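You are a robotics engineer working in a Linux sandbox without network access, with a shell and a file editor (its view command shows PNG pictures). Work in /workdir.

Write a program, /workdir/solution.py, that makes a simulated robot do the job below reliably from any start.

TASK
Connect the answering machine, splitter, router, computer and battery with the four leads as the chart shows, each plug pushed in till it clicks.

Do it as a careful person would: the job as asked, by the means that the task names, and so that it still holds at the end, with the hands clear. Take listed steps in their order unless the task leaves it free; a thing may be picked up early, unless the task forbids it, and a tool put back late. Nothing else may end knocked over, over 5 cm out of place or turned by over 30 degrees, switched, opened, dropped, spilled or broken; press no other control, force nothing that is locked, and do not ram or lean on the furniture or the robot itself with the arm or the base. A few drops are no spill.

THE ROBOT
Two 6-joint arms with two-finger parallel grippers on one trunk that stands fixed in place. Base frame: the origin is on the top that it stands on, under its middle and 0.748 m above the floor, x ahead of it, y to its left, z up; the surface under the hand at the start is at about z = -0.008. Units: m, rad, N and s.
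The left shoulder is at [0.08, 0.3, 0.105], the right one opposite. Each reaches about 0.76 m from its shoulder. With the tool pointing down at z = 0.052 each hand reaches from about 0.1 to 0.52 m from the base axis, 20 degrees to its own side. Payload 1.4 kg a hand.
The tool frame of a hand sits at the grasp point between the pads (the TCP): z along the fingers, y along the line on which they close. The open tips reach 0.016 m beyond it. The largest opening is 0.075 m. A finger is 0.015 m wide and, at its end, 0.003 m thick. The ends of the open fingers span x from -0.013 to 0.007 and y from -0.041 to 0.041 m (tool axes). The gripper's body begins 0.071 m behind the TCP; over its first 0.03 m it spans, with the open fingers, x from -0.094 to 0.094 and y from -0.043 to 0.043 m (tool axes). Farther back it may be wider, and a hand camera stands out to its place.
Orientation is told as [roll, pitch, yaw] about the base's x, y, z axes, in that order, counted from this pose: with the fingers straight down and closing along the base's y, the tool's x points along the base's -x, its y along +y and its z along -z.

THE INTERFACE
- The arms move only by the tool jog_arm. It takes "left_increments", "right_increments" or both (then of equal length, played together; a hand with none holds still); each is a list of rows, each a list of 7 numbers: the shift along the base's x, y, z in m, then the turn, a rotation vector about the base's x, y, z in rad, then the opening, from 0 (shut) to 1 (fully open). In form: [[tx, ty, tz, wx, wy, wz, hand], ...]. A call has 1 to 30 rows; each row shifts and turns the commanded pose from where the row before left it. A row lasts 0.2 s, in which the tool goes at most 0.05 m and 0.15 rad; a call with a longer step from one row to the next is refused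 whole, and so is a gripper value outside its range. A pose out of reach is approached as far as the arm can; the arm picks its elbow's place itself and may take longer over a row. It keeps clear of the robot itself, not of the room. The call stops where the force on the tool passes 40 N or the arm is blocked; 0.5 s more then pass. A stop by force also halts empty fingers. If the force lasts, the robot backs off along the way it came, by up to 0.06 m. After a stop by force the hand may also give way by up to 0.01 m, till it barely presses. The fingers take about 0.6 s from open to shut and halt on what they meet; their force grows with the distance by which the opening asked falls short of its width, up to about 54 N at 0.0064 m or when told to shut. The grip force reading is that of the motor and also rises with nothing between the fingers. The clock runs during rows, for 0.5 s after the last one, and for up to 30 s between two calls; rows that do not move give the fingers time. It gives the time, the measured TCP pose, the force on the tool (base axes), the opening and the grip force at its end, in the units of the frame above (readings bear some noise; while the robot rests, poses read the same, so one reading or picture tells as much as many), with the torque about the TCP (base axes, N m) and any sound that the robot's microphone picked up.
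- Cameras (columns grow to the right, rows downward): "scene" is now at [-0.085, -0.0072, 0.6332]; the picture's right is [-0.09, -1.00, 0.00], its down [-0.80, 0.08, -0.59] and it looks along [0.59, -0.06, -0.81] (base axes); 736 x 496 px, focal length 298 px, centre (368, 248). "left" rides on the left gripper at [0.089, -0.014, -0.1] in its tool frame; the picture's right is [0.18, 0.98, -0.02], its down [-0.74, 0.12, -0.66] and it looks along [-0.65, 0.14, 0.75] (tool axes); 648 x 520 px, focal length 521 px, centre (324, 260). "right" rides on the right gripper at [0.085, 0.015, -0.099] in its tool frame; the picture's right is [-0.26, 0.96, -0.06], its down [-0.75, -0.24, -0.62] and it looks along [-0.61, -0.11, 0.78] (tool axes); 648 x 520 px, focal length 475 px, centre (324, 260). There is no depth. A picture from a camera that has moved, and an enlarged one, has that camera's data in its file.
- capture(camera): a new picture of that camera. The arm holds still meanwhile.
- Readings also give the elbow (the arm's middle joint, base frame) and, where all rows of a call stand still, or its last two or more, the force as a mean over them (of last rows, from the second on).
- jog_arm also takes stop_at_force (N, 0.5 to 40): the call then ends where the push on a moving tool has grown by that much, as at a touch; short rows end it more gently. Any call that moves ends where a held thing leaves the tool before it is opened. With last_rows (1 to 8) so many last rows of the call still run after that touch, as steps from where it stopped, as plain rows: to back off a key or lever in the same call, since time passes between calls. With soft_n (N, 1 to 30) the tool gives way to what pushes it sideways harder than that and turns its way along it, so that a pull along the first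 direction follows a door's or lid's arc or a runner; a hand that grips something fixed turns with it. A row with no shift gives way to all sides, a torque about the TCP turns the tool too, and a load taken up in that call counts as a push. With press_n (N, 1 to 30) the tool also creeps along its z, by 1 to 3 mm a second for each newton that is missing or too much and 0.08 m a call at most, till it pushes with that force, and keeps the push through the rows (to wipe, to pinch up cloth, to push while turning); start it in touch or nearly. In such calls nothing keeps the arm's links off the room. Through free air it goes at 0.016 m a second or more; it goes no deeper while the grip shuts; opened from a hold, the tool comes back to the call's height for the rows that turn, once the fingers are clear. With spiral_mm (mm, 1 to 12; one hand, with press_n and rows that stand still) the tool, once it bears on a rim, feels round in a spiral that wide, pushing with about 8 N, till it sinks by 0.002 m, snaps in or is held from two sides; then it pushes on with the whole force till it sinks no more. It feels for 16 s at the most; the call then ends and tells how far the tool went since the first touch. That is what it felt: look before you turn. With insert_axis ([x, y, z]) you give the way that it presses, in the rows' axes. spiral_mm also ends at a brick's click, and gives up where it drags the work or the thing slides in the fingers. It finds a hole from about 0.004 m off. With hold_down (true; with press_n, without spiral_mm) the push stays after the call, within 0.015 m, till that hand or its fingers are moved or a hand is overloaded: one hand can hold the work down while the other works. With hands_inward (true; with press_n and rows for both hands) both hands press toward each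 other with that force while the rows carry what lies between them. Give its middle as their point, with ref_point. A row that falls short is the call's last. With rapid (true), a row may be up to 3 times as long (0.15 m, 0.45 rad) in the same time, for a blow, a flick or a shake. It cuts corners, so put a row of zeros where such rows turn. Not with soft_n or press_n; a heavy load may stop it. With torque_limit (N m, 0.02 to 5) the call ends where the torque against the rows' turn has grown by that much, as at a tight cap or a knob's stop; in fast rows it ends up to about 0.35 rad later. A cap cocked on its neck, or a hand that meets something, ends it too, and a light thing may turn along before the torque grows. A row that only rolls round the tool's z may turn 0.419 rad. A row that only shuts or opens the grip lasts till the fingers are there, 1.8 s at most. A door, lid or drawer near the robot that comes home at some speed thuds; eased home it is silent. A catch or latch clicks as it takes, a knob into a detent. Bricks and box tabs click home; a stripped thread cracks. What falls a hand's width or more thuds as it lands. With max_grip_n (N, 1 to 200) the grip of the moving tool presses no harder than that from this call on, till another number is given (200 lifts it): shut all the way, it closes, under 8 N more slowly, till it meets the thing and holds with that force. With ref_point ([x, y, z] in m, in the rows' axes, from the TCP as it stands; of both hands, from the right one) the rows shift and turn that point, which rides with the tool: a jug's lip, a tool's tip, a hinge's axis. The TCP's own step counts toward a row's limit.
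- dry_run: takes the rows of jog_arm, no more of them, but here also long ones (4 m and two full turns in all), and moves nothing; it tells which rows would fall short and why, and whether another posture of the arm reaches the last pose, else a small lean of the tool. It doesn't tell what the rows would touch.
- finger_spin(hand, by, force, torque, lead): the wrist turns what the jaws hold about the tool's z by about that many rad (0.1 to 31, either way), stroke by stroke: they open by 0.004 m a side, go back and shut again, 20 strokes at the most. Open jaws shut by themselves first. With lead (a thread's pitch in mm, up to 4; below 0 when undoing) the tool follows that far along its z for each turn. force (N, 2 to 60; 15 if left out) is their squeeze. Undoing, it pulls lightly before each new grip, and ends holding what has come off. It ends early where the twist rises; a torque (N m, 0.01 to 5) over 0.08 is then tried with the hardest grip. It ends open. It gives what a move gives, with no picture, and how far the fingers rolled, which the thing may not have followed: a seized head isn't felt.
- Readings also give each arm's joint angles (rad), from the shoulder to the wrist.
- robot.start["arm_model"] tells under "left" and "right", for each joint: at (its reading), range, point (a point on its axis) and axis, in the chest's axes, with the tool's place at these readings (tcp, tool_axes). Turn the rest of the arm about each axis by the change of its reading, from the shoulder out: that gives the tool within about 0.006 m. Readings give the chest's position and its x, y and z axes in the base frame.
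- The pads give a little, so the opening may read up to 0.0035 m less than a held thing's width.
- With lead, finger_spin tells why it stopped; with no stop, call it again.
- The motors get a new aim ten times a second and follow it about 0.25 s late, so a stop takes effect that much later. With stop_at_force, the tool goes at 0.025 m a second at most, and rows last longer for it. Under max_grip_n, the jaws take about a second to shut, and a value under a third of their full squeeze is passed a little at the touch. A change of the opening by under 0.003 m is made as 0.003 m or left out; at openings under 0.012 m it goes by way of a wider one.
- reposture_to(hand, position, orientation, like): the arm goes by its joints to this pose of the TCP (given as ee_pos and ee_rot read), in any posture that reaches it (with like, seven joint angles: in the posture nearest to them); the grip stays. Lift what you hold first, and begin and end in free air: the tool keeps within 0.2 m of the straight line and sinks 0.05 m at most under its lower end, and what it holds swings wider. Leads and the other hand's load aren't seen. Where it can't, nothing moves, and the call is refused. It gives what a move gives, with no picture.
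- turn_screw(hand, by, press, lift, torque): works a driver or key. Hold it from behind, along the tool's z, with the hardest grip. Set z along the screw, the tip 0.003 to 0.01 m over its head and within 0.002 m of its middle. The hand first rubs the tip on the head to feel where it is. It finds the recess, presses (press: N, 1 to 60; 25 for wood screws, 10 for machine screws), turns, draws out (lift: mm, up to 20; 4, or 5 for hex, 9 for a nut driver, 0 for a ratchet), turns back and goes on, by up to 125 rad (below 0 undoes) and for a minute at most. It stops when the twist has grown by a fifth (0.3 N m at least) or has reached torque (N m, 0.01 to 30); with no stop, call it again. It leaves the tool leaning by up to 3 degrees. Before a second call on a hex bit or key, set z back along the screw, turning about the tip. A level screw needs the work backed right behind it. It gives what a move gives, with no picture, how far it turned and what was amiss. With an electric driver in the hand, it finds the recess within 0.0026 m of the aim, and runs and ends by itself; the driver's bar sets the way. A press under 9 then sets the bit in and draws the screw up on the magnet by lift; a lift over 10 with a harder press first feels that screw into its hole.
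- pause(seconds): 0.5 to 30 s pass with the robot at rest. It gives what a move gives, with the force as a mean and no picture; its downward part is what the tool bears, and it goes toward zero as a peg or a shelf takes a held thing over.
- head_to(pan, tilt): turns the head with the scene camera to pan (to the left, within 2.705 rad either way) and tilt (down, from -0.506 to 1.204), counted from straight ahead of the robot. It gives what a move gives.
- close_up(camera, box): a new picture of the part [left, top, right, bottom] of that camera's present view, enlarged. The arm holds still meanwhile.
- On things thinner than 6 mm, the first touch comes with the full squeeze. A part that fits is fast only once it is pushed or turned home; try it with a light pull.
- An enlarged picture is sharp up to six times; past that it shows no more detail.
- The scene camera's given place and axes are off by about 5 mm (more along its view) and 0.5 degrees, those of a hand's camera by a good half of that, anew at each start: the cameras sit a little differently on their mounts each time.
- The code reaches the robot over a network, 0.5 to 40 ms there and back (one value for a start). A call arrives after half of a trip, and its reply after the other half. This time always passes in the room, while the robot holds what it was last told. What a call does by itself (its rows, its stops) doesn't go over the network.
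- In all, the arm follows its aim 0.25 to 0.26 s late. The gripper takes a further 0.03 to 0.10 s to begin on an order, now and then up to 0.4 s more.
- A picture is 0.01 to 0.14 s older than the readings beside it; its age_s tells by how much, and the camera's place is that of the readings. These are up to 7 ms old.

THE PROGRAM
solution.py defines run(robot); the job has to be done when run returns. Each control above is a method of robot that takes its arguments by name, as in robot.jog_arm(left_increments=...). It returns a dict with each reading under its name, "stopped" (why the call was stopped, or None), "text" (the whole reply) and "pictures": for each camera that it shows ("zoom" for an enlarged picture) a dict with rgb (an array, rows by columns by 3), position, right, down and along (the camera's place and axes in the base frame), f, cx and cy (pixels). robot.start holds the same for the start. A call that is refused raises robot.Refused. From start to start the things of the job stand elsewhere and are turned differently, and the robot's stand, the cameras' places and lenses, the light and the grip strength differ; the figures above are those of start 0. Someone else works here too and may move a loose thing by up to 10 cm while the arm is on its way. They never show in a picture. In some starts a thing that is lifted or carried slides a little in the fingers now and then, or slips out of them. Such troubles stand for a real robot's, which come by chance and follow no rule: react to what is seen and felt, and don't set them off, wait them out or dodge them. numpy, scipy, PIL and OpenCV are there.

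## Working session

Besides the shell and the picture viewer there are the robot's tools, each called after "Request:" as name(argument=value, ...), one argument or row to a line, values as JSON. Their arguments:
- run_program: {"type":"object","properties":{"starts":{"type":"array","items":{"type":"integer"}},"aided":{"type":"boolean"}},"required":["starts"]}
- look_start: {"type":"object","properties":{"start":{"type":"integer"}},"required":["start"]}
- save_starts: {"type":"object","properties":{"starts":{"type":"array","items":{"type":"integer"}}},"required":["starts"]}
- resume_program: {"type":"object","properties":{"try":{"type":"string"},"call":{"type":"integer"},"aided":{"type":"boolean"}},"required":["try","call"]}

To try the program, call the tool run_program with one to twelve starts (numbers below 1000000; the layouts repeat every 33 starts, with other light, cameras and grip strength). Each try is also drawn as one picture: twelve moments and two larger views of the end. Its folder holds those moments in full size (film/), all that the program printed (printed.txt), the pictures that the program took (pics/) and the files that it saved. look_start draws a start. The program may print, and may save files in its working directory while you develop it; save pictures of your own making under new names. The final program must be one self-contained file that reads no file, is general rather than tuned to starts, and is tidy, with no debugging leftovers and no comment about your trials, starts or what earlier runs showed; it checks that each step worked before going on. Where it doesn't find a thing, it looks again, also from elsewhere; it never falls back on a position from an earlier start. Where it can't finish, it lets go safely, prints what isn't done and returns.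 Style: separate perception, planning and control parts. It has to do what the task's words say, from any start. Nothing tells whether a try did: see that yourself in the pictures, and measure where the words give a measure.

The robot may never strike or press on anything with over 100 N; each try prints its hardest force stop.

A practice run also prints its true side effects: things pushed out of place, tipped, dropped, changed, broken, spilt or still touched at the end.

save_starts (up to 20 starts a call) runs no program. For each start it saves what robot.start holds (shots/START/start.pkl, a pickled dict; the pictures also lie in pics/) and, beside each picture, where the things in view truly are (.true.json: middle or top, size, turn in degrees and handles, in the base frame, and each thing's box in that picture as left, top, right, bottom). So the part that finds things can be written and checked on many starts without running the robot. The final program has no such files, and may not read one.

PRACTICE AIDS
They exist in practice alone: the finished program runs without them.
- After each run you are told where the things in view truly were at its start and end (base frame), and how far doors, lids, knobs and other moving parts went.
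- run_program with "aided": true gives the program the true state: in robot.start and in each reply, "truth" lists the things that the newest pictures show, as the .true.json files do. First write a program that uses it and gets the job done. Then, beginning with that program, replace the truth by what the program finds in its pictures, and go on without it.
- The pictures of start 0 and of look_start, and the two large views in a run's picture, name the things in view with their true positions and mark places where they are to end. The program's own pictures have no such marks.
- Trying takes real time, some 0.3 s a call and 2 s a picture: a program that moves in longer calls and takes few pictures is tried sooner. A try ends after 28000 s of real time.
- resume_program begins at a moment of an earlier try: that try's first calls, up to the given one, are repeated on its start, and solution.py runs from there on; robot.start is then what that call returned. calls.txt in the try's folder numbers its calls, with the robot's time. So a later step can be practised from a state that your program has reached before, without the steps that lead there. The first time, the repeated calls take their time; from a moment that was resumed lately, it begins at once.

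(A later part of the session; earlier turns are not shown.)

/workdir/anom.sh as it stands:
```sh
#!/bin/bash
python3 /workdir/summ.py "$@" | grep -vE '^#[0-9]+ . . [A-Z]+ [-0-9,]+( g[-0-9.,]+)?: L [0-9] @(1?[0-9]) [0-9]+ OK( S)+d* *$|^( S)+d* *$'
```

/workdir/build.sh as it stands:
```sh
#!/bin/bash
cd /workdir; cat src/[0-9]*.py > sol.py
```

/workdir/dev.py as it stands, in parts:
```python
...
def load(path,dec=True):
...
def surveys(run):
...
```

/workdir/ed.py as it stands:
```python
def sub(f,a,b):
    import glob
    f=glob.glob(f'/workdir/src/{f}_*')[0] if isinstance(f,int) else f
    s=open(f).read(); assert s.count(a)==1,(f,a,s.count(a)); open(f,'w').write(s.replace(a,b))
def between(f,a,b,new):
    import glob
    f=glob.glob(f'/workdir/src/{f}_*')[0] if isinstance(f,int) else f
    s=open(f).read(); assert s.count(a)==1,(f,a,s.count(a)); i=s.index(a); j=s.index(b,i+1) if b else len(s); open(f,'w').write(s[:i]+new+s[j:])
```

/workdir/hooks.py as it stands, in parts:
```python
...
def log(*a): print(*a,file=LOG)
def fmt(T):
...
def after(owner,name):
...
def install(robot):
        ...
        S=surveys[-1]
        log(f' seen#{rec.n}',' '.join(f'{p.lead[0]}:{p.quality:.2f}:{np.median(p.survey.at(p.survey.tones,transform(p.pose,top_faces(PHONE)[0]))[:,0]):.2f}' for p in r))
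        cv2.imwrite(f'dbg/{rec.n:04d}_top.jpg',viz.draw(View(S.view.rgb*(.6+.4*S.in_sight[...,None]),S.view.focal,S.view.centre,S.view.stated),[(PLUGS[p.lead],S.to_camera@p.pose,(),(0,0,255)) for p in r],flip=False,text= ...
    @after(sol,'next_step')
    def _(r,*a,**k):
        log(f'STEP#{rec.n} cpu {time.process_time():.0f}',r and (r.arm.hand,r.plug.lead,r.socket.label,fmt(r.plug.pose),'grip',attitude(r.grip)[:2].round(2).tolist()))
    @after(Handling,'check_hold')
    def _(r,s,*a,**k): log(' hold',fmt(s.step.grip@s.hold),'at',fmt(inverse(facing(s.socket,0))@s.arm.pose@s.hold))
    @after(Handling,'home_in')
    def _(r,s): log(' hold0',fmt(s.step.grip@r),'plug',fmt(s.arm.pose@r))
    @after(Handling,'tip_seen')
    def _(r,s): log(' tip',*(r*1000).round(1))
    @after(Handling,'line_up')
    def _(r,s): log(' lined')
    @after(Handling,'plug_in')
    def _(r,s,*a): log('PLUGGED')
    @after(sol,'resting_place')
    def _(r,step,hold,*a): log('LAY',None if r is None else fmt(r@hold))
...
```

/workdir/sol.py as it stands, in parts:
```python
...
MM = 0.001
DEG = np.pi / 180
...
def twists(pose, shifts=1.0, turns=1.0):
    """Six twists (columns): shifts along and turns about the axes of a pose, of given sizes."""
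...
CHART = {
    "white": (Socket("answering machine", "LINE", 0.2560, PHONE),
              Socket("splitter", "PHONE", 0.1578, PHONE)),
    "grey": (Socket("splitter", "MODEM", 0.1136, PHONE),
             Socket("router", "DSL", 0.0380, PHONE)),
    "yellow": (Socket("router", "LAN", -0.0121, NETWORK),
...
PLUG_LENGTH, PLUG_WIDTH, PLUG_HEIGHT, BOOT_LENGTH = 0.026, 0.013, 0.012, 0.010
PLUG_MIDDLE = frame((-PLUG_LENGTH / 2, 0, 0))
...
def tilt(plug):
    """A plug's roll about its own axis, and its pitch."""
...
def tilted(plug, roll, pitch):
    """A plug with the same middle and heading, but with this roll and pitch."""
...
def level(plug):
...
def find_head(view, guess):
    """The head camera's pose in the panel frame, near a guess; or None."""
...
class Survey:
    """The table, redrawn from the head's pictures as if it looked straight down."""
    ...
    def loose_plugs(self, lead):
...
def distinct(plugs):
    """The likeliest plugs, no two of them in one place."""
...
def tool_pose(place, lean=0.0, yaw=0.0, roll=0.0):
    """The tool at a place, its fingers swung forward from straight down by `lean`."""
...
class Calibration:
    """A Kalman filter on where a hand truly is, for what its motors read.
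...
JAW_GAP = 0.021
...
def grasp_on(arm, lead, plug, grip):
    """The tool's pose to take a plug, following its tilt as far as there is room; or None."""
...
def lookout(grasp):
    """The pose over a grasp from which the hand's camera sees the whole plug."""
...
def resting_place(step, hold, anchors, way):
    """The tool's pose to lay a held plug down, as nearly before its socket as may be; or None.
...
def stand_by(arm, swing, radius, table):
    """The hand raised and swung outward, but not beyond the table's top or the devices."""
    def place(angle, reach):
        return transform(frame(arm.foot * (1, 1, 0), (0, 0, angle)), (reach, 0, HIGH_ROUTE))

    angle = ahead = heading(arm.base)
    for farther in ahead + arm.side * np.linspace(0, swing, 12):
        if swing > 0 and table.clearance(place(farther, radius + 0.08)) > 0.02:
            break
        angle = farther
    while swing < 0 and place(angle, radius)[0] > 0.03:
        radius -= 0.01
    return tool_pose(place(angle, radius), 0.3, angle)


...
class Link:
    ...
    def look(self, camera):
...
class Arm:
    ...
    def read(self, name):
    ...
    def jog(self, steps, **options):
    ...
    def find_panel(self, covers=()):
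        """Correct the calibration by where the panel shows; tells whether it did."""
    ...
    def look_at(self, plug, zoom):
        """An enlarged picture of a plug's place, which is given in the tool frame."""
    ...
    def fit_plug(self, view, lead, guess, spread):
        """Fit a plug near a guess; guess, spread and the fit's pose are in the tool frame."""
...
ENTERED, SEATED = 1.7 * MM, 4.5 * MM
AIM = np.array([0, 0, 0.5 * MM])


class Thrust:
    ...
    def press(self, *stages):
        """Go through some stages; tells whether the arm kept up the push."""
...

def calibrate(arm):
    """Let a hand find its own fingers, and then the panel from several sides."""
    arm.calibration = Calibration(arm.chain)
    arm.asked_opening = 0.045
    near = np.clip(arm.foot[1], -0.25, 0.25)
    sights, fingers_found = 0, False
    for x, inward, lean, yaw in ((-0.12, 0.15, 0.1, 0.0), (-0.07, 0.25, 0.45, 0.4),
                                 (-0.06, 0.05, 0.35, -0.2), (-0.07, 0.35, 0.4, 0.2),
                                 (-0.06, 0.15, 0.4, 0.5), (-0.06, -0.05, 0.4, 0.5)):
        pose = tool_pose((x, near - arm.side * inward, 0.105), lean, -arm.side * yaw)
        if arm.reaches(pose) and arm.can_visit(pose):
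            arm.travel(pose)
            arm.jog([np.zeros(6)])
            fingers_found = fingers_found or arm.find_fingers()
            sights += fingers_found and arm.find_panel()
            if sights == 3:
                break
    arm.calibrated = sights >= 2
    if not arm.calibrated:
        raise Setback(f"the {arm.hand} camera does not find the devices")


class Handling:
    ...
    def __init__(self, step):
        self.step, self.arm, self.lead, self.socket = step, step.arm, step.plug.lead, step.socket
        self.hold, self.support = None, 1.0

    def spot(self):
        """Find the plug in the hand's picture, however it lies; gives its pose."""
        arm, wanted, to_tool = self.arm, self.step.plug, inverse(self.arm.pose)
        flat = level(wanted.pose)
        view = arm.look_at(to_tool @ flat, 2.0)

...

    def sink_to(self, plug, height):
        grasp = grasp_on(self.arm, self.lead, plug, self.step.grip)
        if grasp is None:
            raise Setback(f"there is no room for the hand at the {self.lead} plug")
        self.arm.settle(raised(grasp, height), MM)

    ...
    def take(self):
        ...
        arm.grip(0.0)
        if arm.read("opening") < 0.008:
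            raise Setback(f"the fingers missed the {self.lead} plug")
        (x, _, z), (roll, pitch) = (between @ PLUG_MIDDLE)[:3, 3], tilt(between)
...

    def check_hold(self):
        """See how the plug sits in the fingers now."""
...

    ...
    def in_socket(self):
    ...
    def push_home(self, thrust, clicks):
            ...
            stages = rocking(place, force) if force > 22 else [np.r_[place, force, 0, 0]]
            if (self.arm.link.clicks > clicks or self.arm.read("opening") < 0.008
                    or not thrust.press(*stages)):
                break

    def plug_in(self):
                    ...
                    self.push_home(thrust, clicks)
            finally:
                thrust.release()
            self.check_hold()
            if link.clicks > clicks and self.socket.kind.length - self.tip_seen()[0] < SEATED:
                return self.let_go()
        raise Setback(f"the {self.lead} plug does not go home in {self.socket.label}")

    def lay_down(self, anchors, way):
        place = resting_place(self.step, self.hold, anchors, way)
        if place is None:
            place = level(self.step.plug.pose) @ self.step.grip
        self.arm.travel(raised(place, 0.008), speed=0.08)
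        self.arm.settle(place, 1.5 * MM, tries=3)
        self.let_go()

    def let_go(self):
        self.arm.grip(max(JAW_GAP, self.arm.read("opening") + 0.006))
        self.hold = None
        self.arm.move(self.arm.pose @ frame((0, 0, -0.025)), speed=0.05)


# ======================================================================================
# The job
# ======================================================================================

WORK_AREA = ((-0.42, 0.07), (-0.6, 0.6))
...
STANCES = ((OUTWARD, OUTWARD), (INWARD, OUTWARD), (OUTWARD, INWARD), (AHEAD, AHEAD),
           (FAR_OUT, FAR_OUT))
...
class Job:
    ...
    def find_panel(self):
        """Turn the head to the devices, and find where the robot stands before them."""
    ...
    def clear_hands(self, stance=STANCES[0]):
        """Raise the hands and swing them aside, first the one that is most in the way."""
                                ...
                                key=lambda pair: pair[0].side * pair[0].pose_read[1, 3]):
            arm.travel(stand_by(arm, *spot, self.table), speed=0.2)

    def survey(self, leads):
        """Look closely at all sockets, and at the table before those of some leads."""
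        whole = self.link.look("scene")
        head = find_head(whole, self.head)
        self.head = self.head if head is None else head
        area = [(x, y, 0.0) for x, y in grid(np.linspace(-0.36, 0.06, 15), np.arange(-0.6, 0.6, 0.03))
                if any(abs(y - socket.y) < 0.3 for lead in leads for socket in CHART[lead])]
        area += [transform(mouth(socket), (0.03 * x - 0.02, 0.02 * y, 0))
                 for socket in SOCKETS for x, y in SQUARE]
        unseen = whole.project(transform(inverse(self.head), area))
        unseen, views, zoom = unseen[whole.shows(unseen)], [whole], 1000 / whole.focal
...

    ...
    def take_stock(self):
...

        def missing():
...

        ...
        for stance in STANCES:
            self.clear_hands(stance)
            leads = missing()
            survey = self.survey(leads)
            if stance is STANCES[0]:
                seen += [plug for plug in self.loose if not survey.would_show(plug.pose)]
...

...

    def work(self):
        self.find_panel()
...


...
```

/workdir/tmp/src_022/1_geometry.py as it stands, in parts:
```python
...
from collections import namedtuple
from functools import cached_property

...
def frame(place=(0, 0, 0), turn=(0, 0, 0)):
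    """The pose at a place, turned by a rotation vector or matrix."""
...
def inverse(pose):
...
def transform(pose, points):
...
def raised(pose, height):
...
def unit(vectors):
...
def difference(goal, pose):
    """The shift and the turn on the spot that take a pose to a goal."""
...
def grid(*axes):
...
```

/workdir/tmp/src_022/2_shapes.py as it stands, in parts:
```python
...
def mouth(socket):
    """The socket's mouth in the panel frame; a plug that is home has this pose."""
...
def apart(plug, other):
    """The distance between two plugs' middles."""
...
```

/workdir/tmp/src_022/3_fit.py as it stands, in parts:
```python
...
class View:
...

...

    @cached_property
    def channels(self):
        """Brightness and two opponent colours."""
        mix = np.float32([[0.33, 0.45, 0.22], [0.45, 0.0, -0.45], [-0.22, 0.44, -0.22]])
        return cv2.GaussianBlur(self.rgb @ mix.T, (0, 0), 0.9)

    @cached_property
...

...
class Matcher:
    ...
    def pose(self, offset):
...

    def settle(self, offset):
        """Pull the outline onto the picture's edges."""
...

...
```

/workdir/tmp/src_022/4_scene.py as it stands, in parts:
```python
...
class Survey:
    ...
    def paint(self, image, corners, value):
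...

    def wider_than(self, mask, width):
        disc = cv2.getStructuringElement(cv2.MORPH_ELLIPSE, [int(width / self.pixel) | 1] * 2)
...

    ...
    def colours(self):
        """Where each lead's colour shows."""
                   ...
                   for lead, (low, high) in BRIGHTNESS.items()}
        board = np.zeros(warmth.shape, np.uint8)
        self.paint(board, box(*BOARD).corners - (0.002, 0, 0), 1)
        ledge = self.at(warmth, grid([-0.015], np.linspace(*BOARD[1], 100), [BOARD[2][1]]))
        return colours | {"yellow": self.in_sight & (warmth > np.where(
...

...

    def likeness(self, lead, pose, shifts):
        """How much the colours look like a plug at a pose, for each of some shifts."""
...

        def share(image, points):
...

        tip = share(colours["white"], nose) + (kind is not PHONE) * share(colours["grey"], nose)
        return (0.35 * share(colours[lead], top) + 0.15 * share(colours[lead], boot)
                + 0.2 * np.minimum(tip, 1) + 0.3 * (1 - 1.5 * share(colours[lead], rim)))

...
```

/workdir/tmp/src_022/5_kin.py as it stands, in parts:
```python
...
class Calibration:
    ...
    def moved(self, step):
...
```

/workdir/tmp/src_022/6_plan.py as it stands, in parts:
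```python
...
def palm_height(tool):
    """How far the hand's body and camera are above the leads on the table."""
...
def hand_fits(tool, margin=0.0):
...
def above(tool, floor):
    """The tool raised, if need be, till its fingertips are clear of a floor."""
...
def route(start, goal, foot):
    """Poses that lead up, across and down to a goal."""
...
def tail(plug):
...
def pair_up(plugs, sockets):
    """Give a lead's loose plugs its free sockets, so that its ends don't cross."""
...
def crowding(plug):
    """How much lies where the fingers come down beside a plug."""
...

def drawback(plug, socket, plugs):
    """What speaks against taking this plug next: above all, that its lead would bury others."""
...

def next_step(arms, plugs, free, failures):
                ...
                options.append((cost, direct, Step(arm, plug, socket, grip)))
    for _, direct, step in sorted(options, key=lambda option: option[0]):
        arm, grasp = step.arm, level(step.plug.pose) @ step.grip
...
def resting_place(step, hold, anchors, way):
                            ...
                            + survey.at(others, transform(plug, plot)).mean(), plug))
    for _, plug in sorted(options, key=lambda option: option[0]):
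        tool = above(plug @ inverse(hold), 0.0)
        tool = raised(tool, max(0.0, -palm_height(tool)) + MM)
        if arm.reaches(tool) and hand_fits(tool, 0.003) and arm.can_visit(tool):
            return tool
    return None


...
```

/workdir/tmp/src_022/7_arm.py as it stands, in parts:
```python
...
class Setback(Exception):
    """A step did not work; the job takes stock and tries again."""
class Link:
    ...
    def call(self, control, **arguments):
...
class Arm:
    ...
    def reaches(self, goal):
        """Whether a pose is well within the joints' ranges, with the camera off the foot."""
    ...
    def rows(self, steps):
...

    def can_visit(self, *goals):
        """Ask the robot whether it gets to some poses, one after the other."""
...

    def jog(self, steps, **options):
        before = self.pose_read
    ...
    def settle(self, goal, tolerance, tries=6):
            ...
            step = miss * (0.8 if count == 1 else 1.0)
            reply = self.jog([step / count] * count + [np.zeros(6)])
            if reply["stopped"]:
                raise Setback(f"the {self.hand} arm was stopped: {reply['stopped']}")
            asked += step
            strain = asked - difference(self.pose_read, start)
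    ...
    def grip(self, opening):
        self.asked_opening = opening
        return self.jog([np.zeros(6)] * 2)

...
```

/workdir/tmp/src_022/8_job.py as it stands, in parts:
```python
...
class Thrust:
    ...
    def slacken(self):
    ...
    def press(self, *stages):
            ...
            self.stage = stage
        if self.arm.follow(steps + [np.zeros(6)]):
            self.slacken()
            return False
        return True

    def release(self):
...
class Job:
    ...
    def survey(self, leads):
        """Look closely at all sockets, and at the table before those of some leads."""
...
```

```bash
cd /workdir && cat > tmp/e23.py <<'EOF'
import sys; sys.path.insert(0,'/workdir')
from ed import *
sub(1,"from functools import cached_property","from functools import cache, cached_property")
# --- perception
sub(4,'''        board = np.zeros(warmth.shape, np.uint8)
        self.paint(board, box(*BOARD).corners - (0.002, 0, 0), 1)
''','''        board = self.showing(box(*BOARD).corners - (0.002, 0, 0))
''')
sub(4,'''    def wider_than(self, mask, width):''','''    def showing(self, corners):
        image = np.zeros(self.in_sight.shape, np.uint8)
        self.paint(image, corners, 1)
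        return image > 0

    def wider_than(self, mask, width):''')
sub(4,'''    def likeness(self, lead, pose, shifts):''','''    @cached_property
    def board_edge(self):
        """Where a plug's nose takes on the colour of the board that it lies against."""
        return self.showing(grid(BOARD[0][0] + np.array([-0.003, 0.002]), *BOARD[1:]))

    def likeness(self, lead, pose, shifts):''')
sub(4,'''        tip = share(colours["white"], nose) + (kind is not PHONE) * share(colours["grey"], nose)
        return (0.35 * share(colours[lead], top) + 0.15 * share(colours[lead], boot)
                + 0.2 * np.minimum(tip, 1) + 0.3 * (1 - 1.5 * share(colours[lead], rim)))''',
'''        tip = (share(colours["white"], nose) + (kind is not PHONE) * share(colours["grey"], nose)
               + 0.8 * (pose[0, 0] > 0.3) * share(self.board_edge, nose))
        in_board = transform(pose, (kind.length, 0, 0))[0] + shifts[:, 0] > BOARD[0][0] + 0.004
        return (0.35 * share(colours[lead], top) + 0.15 * share(colours[lead], boot)
                + (0.2 - 0.06 * in_board) * np.minimum(tip, 1)
                + 0.3 * (1 - 1.5 * share(colours[lead], rim)))''')
# --- planning
between(6,"def drawback(","    for _, direct, step in sorted(",'''def is_covered(plug):
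    """Whether something runs across a plug's front."""
    sides = [grid(np.linspace(-0.02, 0.025, 30), [y], [0]) for y in (-0.016, 0.016)]
    return all(plug.survey.at(plug.survey.clutter, transform(plug.pose, side)).any()
               for side in sides)


def harm(plug, socket, other):
    """How much a plug's lead, once it is in a socket, buries or drags another plug."""
    x, y, _ = (other.pose @ PLUG_MIDDLE)[:3, 3]
    ys = [end.y for end in CHART[plug.lead]]
    under_arch = 2 * np.exp(-((y - socket.y) / 0.045) ** 2) * np.clip((x + 0.13) / 0.06, 0, 1)
    if other.lead == plug.lead:
        return under_arch + 2 * np.linalg.norm(tail(other.pose) - tail(mouth(socket)))
    in_loop = x > -0.18 and min(ys) - 0.03 < y < max(ys) + 0.03
    return under_arch + in_loop * (0.3 + 0.5 * np.exp(-((x + 0.125) / 0.03) ** 2))


def drawbacks(pairs):
    """What speaks against going on with each plug, if the others follow in their best order."""
    harms = [[harm(plug, socket, other) for other, _ in pairs] for plug, socket in pairs]

    @cache
    def total(first, waiting):
        rest = waiting - {first}
        return sum(harms[first][k] for k in rest) + min((total(k, rest) for k in rest), default=0)

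    return [total(k, frozenset(range(len(pairs)))) + 6 * crowding(plug)
            + 4 * max(0.0, 1.35 - plug.quality)
            + 0.3 * sum(other.lead == plug.lead for other, _ in pairs)
            for k, (plug, _) in enumerate(pairs)]


def next_step(arms, plugs, free, earlier):
    """The best plug, socket, hand and grip to go on with; or None."""
    pairs = [pair for lead, sockets in CHART.items()
             for pair in pair_up([plug for plug in plugs if plug.lead == lead],
                                 [socket for socket in sockets if socket in free])]
    options = []
    for (plug, socket), drawback in zip(pairs, drawbacks(pairs)):
        failed = [step for step in earlier if apart(step.plug.pose, plug.pose) < 0.012]
        for arm, (rank, grip) in itertools.product(
                arms, enumerate(PLUGGING_GRIPS + SHIFTING_GRIPS)):
            direct = rank < len(PLUGGING_GRIPS)
            again = sum(2 + (step.arm is arm) * (0.2 + (step.grip is grip)) for step in failed)
            cost = (drawback + again + 0.03 * rank + 0.8 * (not direct)
                    + 0.5 * np.linalg.norm(mouth(socket)[:3, 3] - arm.foot))
            options.append((cost, direct, Step(arm, plug, socket, grip)))
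''')
sub(6,'''    for _, plug in sorted(options, key=lambda option: option[0]):
        tool = above(plug @ inverse(hold), 0.0)
        tool = raised(tool, max(0.0, -palm_height(tool)) + MM)
        if arm.reaches(tool) and hand_fits(tool, 0.003) and arm.can_visit(tool):
            return tool
    return None
''','''    refusals = 0
    for _, plug in sorted(options, key=lambda option: option[0]):
        tool = above(plug @ inverse(hold), 0.0)
        tool = raised(tool, max(0.0, -palm_height(tool)) + MM)
        if refusals < 60 and arm.reaches(tool) and hand_fits(tool, 0.003):
            if arm.can_visit(tool):
                return tool
            refusals += 1
    return None
''')
# --- arm
between(7,"    def can_visit(","    def jog(",'''    def outward(self, pose, distance):
        """A pose that much farther from the arm's foot."""
        return frame(distance * unit((pose[:3, 3] - self.foot) * (1, 1, 0))) @ pose

    def can_visit(self, *goals):
        """Ask the robot whether it gets to some poses in turn, with room to spare at its foot."""
        poses = [self.pose]
        for goal in goals:
            poses += route(poses[-1], self.outward(goal, -0.008), self.foot)[:-1:2]
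            poses += [self.outward(goal, -0.008), goal]
        readings = [self.pose_read, *map(self.reading_for, poses[1:])]
        steps = map(difference, readings[1:], readings)
        return "fall short" not in self.link.call("dry_run", **self.rows(steps))["text"]

''')
between(7,"    def jog(","    def settle(",'''    def jog(self, steps):
        before = self.pose_read
        reply = self.link.act("jog_arm", **self.rows(steps))
        self.calibration.moved(difference(self.pose_read, before))
        return reply

    def follow(self, steps):
        """Take any number of steps; tells whether the arm got through them."""
        for first in range(0, len(steps), 30):
            reply = self.jog(steps[first:first + 30])
            if reply["stopped"] or "out of reach" in reply["text"]:
                return False
        return True

    def check_free(self):
        if reason := self.link.readings["stopped"]:
            raise Setback(f"the {self.hand} arm was stopped: {reason}")

    def move(self, *goals, speed=0.05):
        """Go through some poses in straight lines; tells whether all of them were in reach."""
        steps, at = [], self.pose_read
        for reading in map(self.reading_for, goals):
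            way = difference(reading, at)
            count = 1 + int(max(np.linalg.norm(way[:3]) / (0.2 * speed),
                                np.linalg.norm(way[3:]) / 0.13))
            steps += [way / count] * count
            at = reading
        arrived = self.follow(steps)
        self.check_free()
        return arrived

    def travel(self, goal, speed=0.15):
        """Go up, across and down to a goal; an arm that is in its own way edges outward first."""
        for _ in range(3):
            there = np.linalg.norm(difference(goal, self.pose) * (1, 1, 1, 0.2, 0.2, 0.2)) < 0.008
            if there or self.move(*route(self.pose, goal, self.foot), speed=speed):
                return
            folded = np.linalg.norm(self.pose[:3, 3] - self.foot) < 0.35
            self.move(self.outward(self.pose, 0.015 if folded else -0.015))
        raise Setback(f"the {self.hand} arm finds no way")

''')
sub(7,'''            reply = self.jog([step / count] * count + [np.zeros(6)])
            if reply["stopped"]:
                raise Setback(f"the {self.hand} arm was stopped: {reply['stopped']}")
''','''            self.jog([step / count] * count + [np.zeros(6)])
            self.check_free()
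''')
sub(7,'''        return self.jog([np.zeros(6)] * 2)''','''        self.jog([np.zeros(6)] * 2)''')
# --- job
sub(8,'''        if self.arm.follow(steps + [np.zeros(6)]):
            self.slacken()
            return False
        return True
''','''        kept_up = self.arm.follow(steps + [np.zeros(6)])
        if not kept_up:
            self.slacken()
        return kept_up
''')
EOF
python3 tmp/e23.py; python3 - <<'EOF'
import sys; sys.path.insert(0,'/workdir')
import dev,glob
R=dev.load('/workdir/runs/021_start28',dec=False)
for n in (148,150,5543): print(R[n][0],R[n][2]['text'][:330],'...',R[n][2]['text'][-300:],R[n][2].get('stopped'),'\n')
EOF
grep -l "out of reach" runs/0*/log.txt; grep -h "out of reach" runs/01[5-9]*/log.txt | head -5 | cut -c1-300
```

```text
jog_arm time_s: 150.9
left_ee_pos: [0.2567, 0.3151, 0.0111]
left_ee_rot: [-0.004, -0.339, -0.024]
left_force: [-0.7, 0.2, -1.3]
left_wrist_torque: [-0.02, 0.03, -0.01]
left_opening: 0.012
left_finger_force: 57.8
left_joint angles: [-0.087, -0.358, 0.0, 2.576, 0.586, 1.531, -0.106]
left_elbow: [-0.012, 0.294, 0.352]
left hand out of reac ... ht_joint angles: [-1.602, -0.159, 0.0, 2.011, 0.993, 1.571, -0.005]
right_elbow: [0.0611, -0.278, 0.366]
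left joints allow a turn about the tool's z of: [2.094, -2.443]
chest position: [-0.0, -0.0, 0.1049]
chest axes: [[1.0, 0.0, 0.0], [0.0, 1.0, 0.0], [0.0, 0.0, 1.0]]
head pan, tilt: [0.014, 0.998] None 

dry_run left hand would fall short: row 1 (row 1: the arm would meet the robot's body; short by 0.057 m and 0.0 rad; another posture of the arm reaches the last pose) ... left hand would fall short: row 1 (row 1: the arm would meet the robot's body; short by 0.057 m and 0.0 rad; another posture of the arm reaches the last pose) None 

jog_arm time_s: 403.0
left_ee_pos: [0.2558, 0.3157, 0.0086]
left_ee_rot: [-0.007, -0.346, -0.033]
left_force: [-0.3, -0.6, -1.1]
left_wrist_torque: [0.0, -0.03, 0.01]
left_opening: 0.021
left_finger_force: 0.2
left_joint angles: [-0.096, -0.361, 0.0, 2.59, 0.571, 1.52, -0.122]
left_elbow: [-0.0129, 0.2931, 0.3519]
left hand out of reach ... ht_joint angles: [-1.602, -0.159, 0.0, 2.011, 0.993, 1.571, -0.005]
right_elbow: [0.0611, -0.278, 0.366]
left joints allow a turn about the tool's z of: [2.094, -2.443]
chest position: [-0.0, -0.0, 0.1049]
chest axes: [[1.0, 0.0, 0.0], [0.0, 1.0, 0.0], [0.0, 0.0, 1.0]]
head pan, tilt: [0.014, 0.998] None 

runs/016_start21/log.txt
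runs/021_start28/log.txt
   #7 9.3 l d[-193.7   49.6   -1.7] [ 57.  498.8 131.7] [  0.2 -13.9 -16. ] F [0.1 1.  0.3] op 75.0  {'left hand out of reach, approached as far as the arm can': "row 9 (row 9: the arm would meet the robot's body; short by 0.013 m and 0.087 rad)"}
   #21 21.1 l d[-239.   319.2    2.4] [ 36.3 499.3 131.8] [  0.1 -17.3 -15. ] F [ 1.1 -1.3 -1.3] op 75.0  {'left hand out of reach, approached as far as the arm can': "row 18 (row 18: the arm would meet the robot's body; short by 0.005 m and 0.052 rad)"}
   #29 29.8 l d[  9.6 -28.3  -1.7] [ 36.3 499.2 131.7] [  0.2 -17.3 -15. ] F [ 0.2 -0.8 -0.8] op 75.0  {'left hand out of reach, approached as far as the arm can': "row 2 (row 2: the arm would meet the robot's body; short by 0.004 m and 0.052 rad)"}
   #42 38.3 l d[-28.1  18.1  -1.7] [ 36.4 499.2 131.7] [  0.2 -17.3 -15. ] F [ 0.5 -0.8 -0.3] op 75.0  {'left hand out of reach, approached as far as the arm can': "row 2 (row 2: the arm would meet the robot's body; short by 0.004 m and 0.035 rad)"}
   #103 100.5 l d[-28.1  18.1  -1.7] [ 36.4 499.2 131.7] [  0.2 -17.3 -15. ] F [-0.1 -0.5  0.9] op 75.0  {'left hand out of reach, approached as far as the arm can': "row 2 (row 2: the arm would meet the robot's body; short by 0.004 m and 0.035 rad)"}
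```

```bash
cd /workdir && cat > tmp/e24.py <<'EOF'
import sys; sys.path.insert(0,'/workdir')
from ed import *
sub(6,"    while swing < 0 and place(angle, radius)[0] > 0.03:","    while radius > 0.26 and place(angle, radius)[0] > 0.03:")
between(8,"def calibrate(","        if arm.reaches(pose) and",'''# Where a hand looks at the panel from: x, how far inward of its own side, lean and inward yaw.
VIEWPOINTS = ((-0.12, 0.15, 0.1, 0.0), (-0.07, 0.25, 0.45, 0.4), (-0.06, 0.05, 0.35, -0.2),
              (-0.07, 0.35, 0.4, 0.2), (-0.06, 0.15, 0.4, 0.5), (-0.06, -0.05, 0.4, 0.5),
              (-0.11, -0.03, 0.25, 0.15), (-0.08, 0.03, 0.5, 0.8), (-0.08, -0.12, 0.4, 0.8))


def calibrate(arm):
    """Let a hand find its own fingers, and then the panel from several sides."""
    arm.calibration = Calibration(arm.chain)
    arm.asked_opening = 0.045
    near = np.clip(arm.foot[1], -0.25, 0.25)
    sights, fingers_found = 0, False
    for x, inward, lean, yaw in VIEWPOINTS:
        pose = tool_pose((x, near - arm.side * inward, 0.105), lean, -arm.side * yaw)
''')
between(8,"    def sink_to(","    def check_hold(",'''    def sink_to(self, plug, height, along=0.0):
        grasp = grasp_on(self.arm, self.lead, plug @ frame((along, 0, 0)), self.step.grip)
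        if grasp is None:
            raise Setback(f"there is no room for the hand at the {self.lead} plug")
        self.arm.settle(raised(grasp, height), MM)

    def home_in(self):
        """Bring the open fingers right over the plug; gives its pose."""
        arm = self.arm
        arm.asked_opening = JAW_GAP
        arm.travel(lookout(level(self.step.plug.pose) @ self.step.grip))
        arm.jog([np.zeros(6)])
        arm.find_panel()
        plug = self.spot()
        self.sink_to(plug, HOVER)
        return self.spot_again(plug)

    def spot_again(self, plug):
        arm, guess = self.arm, inverse(self.arm.pose) @ plug
        fit = arm.fit_plug(arm.look_at(guess, 2.5), self.lead, guess,
                           twists(guess @ PLUG_MIDDLE, 1.5 * MM, (0.05, 0.03, 0.02)))
        if fit.support < 0.25:
            raise Setback(f"the {self.lead} plug has moved")
        return arm.pose @ fit.pose if fit.support > 0.42 else plug

    def straddle(self, plug):
        """Get the fingers down around the plug; gives its pose from where the grip wants it.

        Fingers that land on a lead come down behind or before it instead, and shove it aside.
        """
        for along in (0.0, -0.016, 0.013):
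            if along:
                self.sink_to(plug, HOVER)
                plug = self.spot_again(plug)
                self.sink_to(plug, HOVER, along)
                self.sink_to(plug, 0.0, along)
            self.sink_to(plug, 0.0)
            between = self.step.grip @ inverse(self.arm.pose) @ plug
            if apart(between, np.eye(4)) < (0.007 if along else 0.005):
                return between
        raise Setback(f"the fingers did not get down around the {self.lead} plug")

    def take(self):
        arm, between = self.arm, self.straddle(self.home_in())
        arm.grip(0.0)
        if not self.holding:
            raise Setback(f"the fingers missed the {self.lead} plug")
        (x, _, z), (roll, pitch) = (between @ PLUG_MIDDLE)[:3, 3], tilt(between)
        on_side = (abs(roll) > 25 * DEG and arm.read("opening") < PLUG_HEIGHT - 0.45 * MM
                   and not self.socket.kind.round)
        squared = tilted(frame((x, 0, z)) @ inverse(PLUG_MIDDLE), on_side * np.pi / 2, pitch)
        self.hold = inverse(self.step.grip) @ squared
        if not self.in_socket():
            self.lift()
        self.check_hold()

    def lift(self):
        """Lift the plug, once it is out from under whatever lies across it."""
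        arm, plug = self.arm, self.step.plug
        if is_covered(plug):
            arm.move(raised(frame(-0.035 * level(plug.pose)[:3, 0]) @ arm.pose, 0.004))
        arm.move(raised(arm.pose, 0.025))

''')
sub(8,'''        self.hold, self.support = None, 1.0

''','''        self.hold, self.support = None, 1.0

    @property
    def holding(self):
        return self.arm.read("opening") > 0.008

''')
sub(8,'''        if arm.read("opening") < 0.008:
            raise Setback(f"the {self.lead} plug slipped''','''        if not self.holding:
            raise Setback(f"the {self.lead} plug slipped''')
sub(8,'''            if (self.arm.link.clicks > clicks or self.arm.read("opening") < 0.008
                    or not thrust.press(*stages)):''','''            if self.arm.link.clicks > clicks or not self.holding or not thrust.press(*stages):''')
sub(8,"AIM = np.array([0, 0, 0.5 * MM])","AIM = np.array([0, 0, 0.5 * MM])\nHOVER = 0.016")
between(8,"    def lay_down(","\n\n# ====",'''    def lay_down(self, anchors, way):
        place = resting_place(self.step, self.hold, anchors, way)
        if place is None:
            place = level(self.step.plug.pose) @ self.step.grip
        self.arm.travel(raised(place, 0.008), speed=0.08)
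        self.arm.settle(place, 1.5 * MM, tries=3)

    def let_go(self, anchors, way):
        """Empty the hand; what is not in its socket is laid on the table first."""
        arm = self.arm
        try:
            if self.hold is not None and arm.read("opening") > 0.002 and not self.in_socket():
                self.lay_down(anchors, way)
        finally:
            if arm.asked_opening == 0:
                arm.grip(max(JAW_GAP, arm.read("opening") + 0.006))
                arm.move(arm.pose @ frame((0, 0, -0.025)))
''')
sub(8,'''                return self.let_go()
''','''                return
''')
between(8,"        finally:\n            if (handling.hold","    def work(",'''        finally:
            handling.let_go([tail(mouth(end)) for end in self.plugged & set(CHART[lead])],
                            (-1) ** sum(done.socket == step.socket for done in self.steps))

''')
between(8,"            arm.travel(stand_by(","        area = [",'''            try:
                arm.travel(stand_by(arm, *spot, self.table), speed=0.2)
            except Setback as setback:
                print(f"The hand stays where it is, as {setback}.")

    def survey(self, leads, stance):
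        """Look closely at all sockets, and at the table before those of some leads."""
        self.clear_hands(stance)
        whole = self.link.look("scene")
        head = find_head(whole, self.head) if stance is STANCES[0] else None
        self.head = self.head if head is None else head
''')
sub(8,'''            self.clear_hands(stance)
            leads = missing()
            survey = self.survey(leads)
''','''            leads = missing()
            survey = self.survey(leads, stance)
''')
sub('/workdir/hooks.py','''    @after(Handling,'home_in')
    def _(r,s): log(' hold0',fmt(s.step.grip@r),'plug',fmt(s.arm.pose@r))''','''    @after(Handling,'straddle')
    def _(r,s,p): log(' hold0',fmt(r),'plug',fmt(p))
    @after(Handling,'sink_to')
    def _(r,s,p,h,along=0):
        if along and not h: log('slide',along)
    @after(sol,'is_covered')
    def _(r,p):
        if r: log('covered')''')
EOF
python3 tmp/e24.py && ./build.sh && cat > tmp/det2.py <<'EOF'
import sys; sys.path.insert(0,'/workdir')
import sol,dev,numpy as np,re
for run in sys.argv[1:]:
    old={int(l.split()[0][5:]):l.split()[1:] for l in open('runs/'+run+'/log.txt') if l.startswith(' seen')}
    last=-99
    for n,vs,head,pl in dev.surveys('runs/'+run):
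        if n-last<12 or head is None: last=n; continue
        last=n
        S=sol.Survey(vs,head,sol.WORK_AREA,.0007)
        leads=[l for l in sol.CHART if set(sol.CHART[l])-pl]
        r=sol.distinct([p for l in leads for p in S.loose_plugs(l)])
        print(run[9:],n,' '.join(f'{p.lead[0]}{p.quality:.2f}'+(f'@{p.pose[0,3]*1000:.0f},{p.pose[1,3]*1000:.0f}' if p.pose[0,3]>-.05 or p.quality<1.25 else '') for p in r),'|',' '.join(x[0]+x[2:6] for x in old.get(n,[])))
EOF
python3 tmp/det2.py 019_start11 018_start6 & python3 tmp/det2.py 019_start14 021_start27 > tmp/o2.txt; wait; cat tmp/o2.txt
```

```text
11 15 w1.44 w1.43 y1.42 y1.41 b1.39 g1.34 b1.31 g1.28 w1.12@-227,-541 g1.06@-225,-552 | w1.43 w1.43 y1.43 b1.42 y1.41 g1.36 b1.34 g1.30
11 78 w1.43 y1.42 y1.42 w1.42 b1.41 g1.36 b1.34 w1.10@-228,-540 | w1.44 w1.43 y1.42 y1.42 b1.41 g1.34 b1.33
11 147 w1.44 w1.42 b1.41 y1.40 y1.34@-33,-4 b1.30 | w1.43 w1.43 b1.40 y1.39 b1.32 y1.24
11 190 w1.44 w1.43 b1.40 b1.32 y1.26@-30,-7 | w1.43 w1.42 b1.40 b1.31 y1.13
11 263 w1.40 b1.38 b1.31 y1.26@-31,-6 | w1.39 b1.38 b1.31 y1.18
11 345 b1.38 b1.32 y1.28@-31,-6 | b1.39 b1.32 y1.18
11 422 b1.31 y1.28@-30,-6 | b1.31 y1.16
11 499 y1.26@-30,-7 | y1.16
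11 590  | 
6 15 w1.43 y1.42 y1.41 g1.41 w1.40 b1.39 g1.30 b1.30 g1.17@-417,169 g1.12@-431,172 w1.08@-323,-441 | w1.43 y1.41 y1.41 w1.40 g1.40 b1.40 b1.30 g1.30
6 72 y1.44 w1.42 g1.41 w1.40 b1.39 g1.29 g1.20@-410,169 b1.08@-378,81 w1.06@-121,410 | y1.43 w1.43 g1.42 w1.41 b1.38 g1.30 b1.26
6 115 w1.43 g1.41 w1.41 b1.37 g1.32 b1.28 g1.20@-410,169 | w1.43 g1.41 w1.41 b1.37 g1.32 b1.28 w1.06
6 165 w1.43 g1.41 w1.40 g1.29 b1.27 g1.18@-407,170 | w1.43 g1.41 w1.41 g1.29 b1.25
6 222 w1.43 g1.42 w1.41 g1.31 g1.16@-417,169 g1.14@-432,171 | w1.43 g1.41 w1.41 g1.33 w1.06
6 290 w1.42 w1.37@-31,235 g1.36 g1.14@-432,171 g1.14@-417,169 | w1.43 g1.36 w1.34
6 331 w1.41 w1.38@-31,236 | w1.42 w1.38
6 375 w1.37@-31,235 | w1.38
6 392 w1.38@-32,232 | w1.38
6 409 w1.32@-31,230 | w1.32
6 451  | 
14 13 y1.44 b1.44 y1.41@-45,-96 b1.41 w1.41 w1.39 g1.39 g1.37 g1.10@-284,-493 g1.09@-290,-481 g1.06@-299,-465 | b1.43 y1.43 w1.42 y1.42 w1.41 b1.40 g1.39 g1.37 w1.07
14 68 y1.44 w1.44 b1.43 y1.40@-45,-96 b1.39 g1.38 g1.38 g1.13@-287,-488 g1.11@-295,-474 | w1.44 y1.44 b1.42 y1.41 b1.39 g1.39 g1.37
14 111 y1.43 b1.42 y1.41@-45,-96 b1.38 g1.38 g1.36 g1.12@-284,-494 g1.09@-292,-479 | y1.43 b1.42 y1.41 b1.39 g1.38 g1.35
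14 153 y1.43 b1.41 y1.40@-45,-96 b1.40 g1.38 g1.09@-284,-493 g1.09@-292,-478 g1.06@-301,-461 | y1.44 b1.43 y1.41 b1.39 g1.33
14 202 y1.43 b1.42 y1.40@-45,-96 b1.39 | b1.43 y1.43 y1.40 b1.40
14 254 b1.44 b1.41 y1.40@-42,-95 | b1.42 y1.40 b1.39
14 308 b1.44 b1.39 | b1.44 b1.39
14 355 b1.43 | b1.43
14 399  | 
27 13 w1.42 w1.41 y1.40 y1.38 g1.29 b1.29 b1.27 g1.24@-68,-67 | w1.42 y1.40 w1.40 y1.40 g1.30 b1.28 b1.27 g1.24
27 71 w1.43 y1.39 y1.39 g1.32 b1.31 b1.27 g1.23@-68,-67 | w1.44 y1.39 y1.39 g1.34 b1.28 b1.27 g1.23
27 123 y1.40 y1.38 g1.33 b1.28 g1.28 | y1.40 y1.38 g1.33 b1.29 g1.26 b1.23
27 164 y1.44 y1.40 b1.32 b1.31 g1.30 | y1.43 y1.41 b1.32 b1.31 g1.28
27 205 y1.41 y1.41 b1.27 b1.27 | y1.42 y1.40 b1.29 b1.27
27 250 y1.42 b1.31 b1.27 | y1.42 b1.34 b1.27
27 313 b1.25 | b1.27 b1.17
27 381 b1.36 b1.08@-317,-582 | b1.35
27 440  | 
```

Request:
run_program(
  starts=[28,1039,24,32,6],
  aided=true,
)

```text
start 28: the program ran to its end; ended at 448 s after 447 calls; force stops 0; side effects: none; picture: runs/023_start28/film.png
truly, at the start (base frame, m): white phone lead middle [0.166, 0.277, -0.006]; white phone plug middle [0.274, 0.313, -0.002], turned -100.0 degrees; white phone plug middle [0.224, 0.206, -0.002], turned -85.0 degrees; grey phone lead middle [0.226, 0.085, -0.006]; grey phone plug middle [0.268, 0.095, -0.002], turned -121.0 degrees; grey phone plug middle [0.341, 0.067, -0.002], turned -107.0 degrees; yellow network lead middle [0.143, -0.145, -0.006]; yellow network plug middle [0.237, -0.076, -0.002], turned -85.0 degrees; yellow network plug middle [0.23, -0.194, -0.002], turned -76.0 degrees; black power lead middle [0.226, -0.385, -0.006]; black power plug middle [0.299, -0.302, -0.002], turned -85.0 degrees; black power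 plug middle [0.321, -0.422, -0.002], turned -67.0 degrees; wiring chart middle [0.639, 0.014, 0.149], turned -93.0 degrees
truly, at the end (base frame, m): white phone lead middle [0.298, 0.191, 0.018]; white phone plug middle [0.383, 0.229, 0.037], turned -90.0 degrees; white phone plug middle [0.384, 0.131, 0.037], turned -89.0 degrees; grey phone lead middle [0.303, 0.035, 0.015]; grey phone plug middle [0.384, 0.087, 0.037], turned -89.0 degrees; grey phone plug middle [0.385, 0.012, 0.037], turned -89.0 degrees; yellow network lead middle [0.299, -0.115, 0.018]; yellow network plug middle [0.386, -0.038, 0.038], turned -89.0 degrees; yellow network plug middle [0.388, -0.193, 0.037], turned -90.0 degrees; black power lead middle [0.306, -0.196, 0.023]; black power plug middle [0.385, -0.088, 0.037], turned -89.0 degrees; black power plug middle [0.387, -0.301, 0.037], turned -89.0 degrees

start 1039: the program ran to its end; ended at 467 s after 462 calls; force stops 0; side effects: none; picture: runs/023_start1039/film.png
truly, at the start (base frame, m): white phone lead middle [0.12, 0.037, -0.003]; white phone plug middle [0.244, 0.036, 0.0], turned -121.0 degrees; white phone plug middle [0.153, -0.05, 0.0], turned -105.0 degrees; grey phone lead middle [0.186, -0.214, -0.003]; grey phone plug middle [0.228, -0.114, 0.0], turned -62.0 degrees; grey phone plug middle [0.317, -0.269, 0.0], turned -76.0 degrees; yellow network lead middle [0.194, -0.407, -0.002]; yellow network plug middle [0.272, -0.331, 0.0], turned -78.0 degrees; black power lead middle [0.178, -0.425, -0.002]; black power plug middle [0.295, -0.381, 0.0], turned -117.0 degrees; black power plug middle [0.232, -0.516, 0.0], turned -106.0 degrees; wiring chart middle [0.62, -0.322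, 0.163], turned -92.0 degrees
truly, at the end (base frame, m): white phone lead middle [0.295, -0.074, 0.02]; white phone plug middle [0.388, -0.034, 0.04], turned -94.0 degrees; white phone plug middle [0.382, -0.132, 0.041], turned -93.0 degrees; grey phone lead middle [0.29, -0.196, 0.018]; grey phone plug middle [0.379, -0.175, 0.04], turned -94.0 degrees; grey phone plug middle [0.374, -0.25, 0.04], turned -94.0 degrees; yellow network lead middle [0.28, -0.373, 0.019]; yellow network plug middle [0.372, -0.3, 0.04], turned -93.0 degrees; yellow network plug middle [0.362, -0.455, 0.04], turned -94.0 degrees; black power lead middle [0.278, -0.458, 0.025]; black power plug middle [0.367, -0.35, 0.04], turned -93.0 degrees

start 24: the program ran to its end; ended at 410 s after 402 calls; force stops 0; side effects: none; picture: runs/023_start24/film.png
truly, at the start (base frame, m): white phone lead middle [0.19, 0.389, 0.001]; white phone plug middle [0.241, 0.247, 0.004], turned -146.0 degrees; grey phone lead middle [0.22, 0.071, 0.001]; grey phone plug middle [0.279, 0.163, 0.004], turned -66.0 degrees; grey phone plug middle [0.328, 0.053, 0.004], turned -66.0 degrees; yellow network lead middle [0.237, -0.071, 0.002]; yellow network plug middle [0.295, 0.085, 0.004], turned -25.0 degrees; yellow network plug middle [0.298, -0.131, 0.004], turned -49.0 degrees; black power lead middle [0.235, -0.233, 0.003]; black power plug middle [0.323, -0.208, 0.005], turned -125.0 degrees; black power plug middle [0.314, -0.284, 0.004], turned -77.0 degrees; wiring chart middle [0.639, 0.144, 0.156], turned -83.0 degrees
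truly, at the end (base frame, m): white phone lead middle [0.279, 0.257, 0.024]; white phone plug middle [0.363, 0.32, 0.044], turned -84.0 degrees; white phone plug middle [0.373, 0.222, 0.044], turned -84.0 degrees; grey phone lead middle [0.294, 0.131, 0.021]; grey phone plug middle [0.377, 0.179, 0.044], turned -84.0 degrees; grey phone plug middle [0.385, 0.104, 0.044], turned -84.0 degrees; yellow network lead middle [0.315, -0.028, 0.026]; yellow network plug middle [0.391, 0.054, 0.045], turned -84.0 degrees; yellow network plug middle [0.407, -0.1, 0.044], turned -84.0 degrees; black power lead middle [0.324, -0.112, 0.029]; black power plug middle [0.394, 0.005, 0.044], turned -84.0 degrees; black power plug middle [0.416, -0.207, 0.044], turned -84.0 degrees

start 32: the program ran to its end; ended at 619 s after 568 calls; force stops 0; side effects: none; picture: runs/023_start32/film.png
truly, at the start (base frame, m): white phone lead middle [0.221, 0.257, -0.006]; white phone plug middle [0.273, 0.283, -0.003], turned -121.0 degrees; white phone plug middle [0.336, 0.178, -0.003], turned -111.0 degrees; grey phone lead middle [0.181, -0.026, -0.005]; grey phone plug middle [0.267, 0.057, -0.002], turned -74.0 degrees; grey phone plug middle [0.278, -0.103, -0.003], turned -106.0 degrees; yellow network lead middle [0.241, 0.018, -0.006]; yellow network plug middle [0.31, 0.068, -0.003], turned -104.0 degrees; yellow network plug middle [0.349, -0.06, -0.003], turned -102.0 degrees; black power lead middle [0.241, -0.408, -0.006]; black power plug middle [0.308, -0.303, -0.003], turned -66.0 degrees; wiring chart middle [0.65, -0.004, 0.159], turned -87.0 degrees
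truly, at the end (base frame, m): white phone lead middle [0.296, 0.204, 0.016]; white phone plug middle [0.382, 0.258, 0.037], turned -87.0 degrees; white phone plug middle [0.387, 0.16, 0.037], turned -87.0 degrees; grey phone lead middle [0.303, 0.071, 0.021]; grey phone plug middle [0.39, 0.116, 0.037], turned -87.0 degrees; grey phone plug middle [0.394, 0.041, 0.037], turned -87.0 degrees; yellow network lead middle [0.342, -0.036, 0.028]; yellow network plug middle [0.397, -0.008, 0.038], turned -89.0 degrees; yellow network plug middle [0.407, -0.163, 0.037], turned -89.0 degrees; black power lead middle [0.343, -0.146, 0.049]; black power plug middle [0.399, -0.059, 0.037], turned -87.0 degrees; black power plug middle [0.411, -0.271, 0.037], turned -88.0 degrees

start 6: the program ran to its end; ended at 506 s after 505 calls; force stops 0; side effects: none; picture: runs/023_start6/film.png
truly, at the start (base frame, m): white phone lead middle [0.217, 0.219, -0.004]; white phone plug middle [0.278, 0.332, -0.002], turned -54.0 degrees; white phone plug middle [0.329, 0.128, -0.001], turned -116.0 degrees; grey phone lead middle [0.215, 0.105, -0.004]; grey phone plug middle [0.297, 0.098, -0.001], turned -132.0 degrees; grey phone plug middle [0.293, 0.054, -0.002], turned -93.0 degrees; yellow network lead middle [0.228, -0.175, -0.005]; yellow network plug middle [0.343, -0.179, -0.002], turned -97.0 degrees; yellow network plug middle [0.262, -0.174, -0.002], turned -43.0 degrees; black power lead middle [0.232, -0.366, -0.005]; black power plug middle [0.329, -0.325, -0.002], turned -100.0 degrees; black power plug middle [0.296, -0.386, -0.002], turned -56.0 degrees; wiring chart middle [0.666, -0.068, 0.156], turned -82.0 degrees
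truly, at the end (base frame, m): white phone lead middle [0.313, 0.121, 0.011]; white phone plug middle [0.379, 0.175, 0.038], turned -86.0 degrees; white phone plug middle [0.39, 0.077, 0.038], turned -84.0 degrees; grey phone lead middle [0.311, -0.013, 0.019]; grey phone plug middle [0.395, 0.033, 0.038], turned -84.0 degrees; grey phone plug middle [0.403, -0.041, 0.038], turned -83.0 degrees; yellow network lead middle [0.33, -0.167, 0.015]; yellow network plug middle [0.407, -0.092, 0.038], turned -83.0 degrees; yellow network plug middle [0.425, -0.245, 0.038], turned -84.0 degrees; black power lead middle [0.343, -0.257, 0.022]; black power plug middle [0.412, -0.141, 0.038], turned -84.0 degrees; black power plug middle [0.434, -0.353, 0.038], turned -84.0 degrees
```

```bash
cd /workdir && ./anom.sh runs/023* | sed -E 's/d{20,}/d.../g'
```

```text
== runs/023_start1039
#352 r y LAN -63,-177,2: L 4 @16 10 OK Sddd p52
#400 r y LAN -98,-44,20 g0.25,0.0: LAY -60,-12,0 S 
#462 None <All four leads are plugged in.> 
== runs/023_start24
#283 r b OUTPUT -104,-325,-61: L 2 @20 8 OK S 
#402 None <All four leads are plugged in.> 
== runs/023_start28
#18 l g DSL -45,90,-17: L -1 5 @13 10 OK S 
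#92 l g MODEM -100,135,27: L -0 6 @15 11 OK Sdddddd 
#149 r y LAN -151,-48,3: L 6 @21 10 OK S 
#447 None <All four leads are plugged in.> 
== runs/023_start32
#71 l w PHONE -55,177,2: L 4 @22 10 OK S 
#116 r y LAN -85,67,-18: <slide -0.016> L 5 @17 10 OK S 
#484 l g DSL -124,-103,-64: LAY -60,38,-0 <grey plug is held back before DSL.> S p54
#568 None <All four leads are plugged in.> 
== runs/023_start6
#16 r g DSL -100,144,-10: L -1 6 @12 10 OK S 
#334 l g MODEM -66,207,18: L -1 6 @14 11 OK S 
#386 l w PHONE -30,224,68 g0.28,0.11: <slide -0.016> <slide 0.013> <fingers did not get down around the white plug.> Sd 
#430 l w PHONE -30,226,67 g0.28,0.11: <fingers missed the white plug.> S 
#451 r w PHONE -30,226,65: <slide -0.016> L 5 @13 10 OK S 
#505 None <All four leads are plugged in.> 
```

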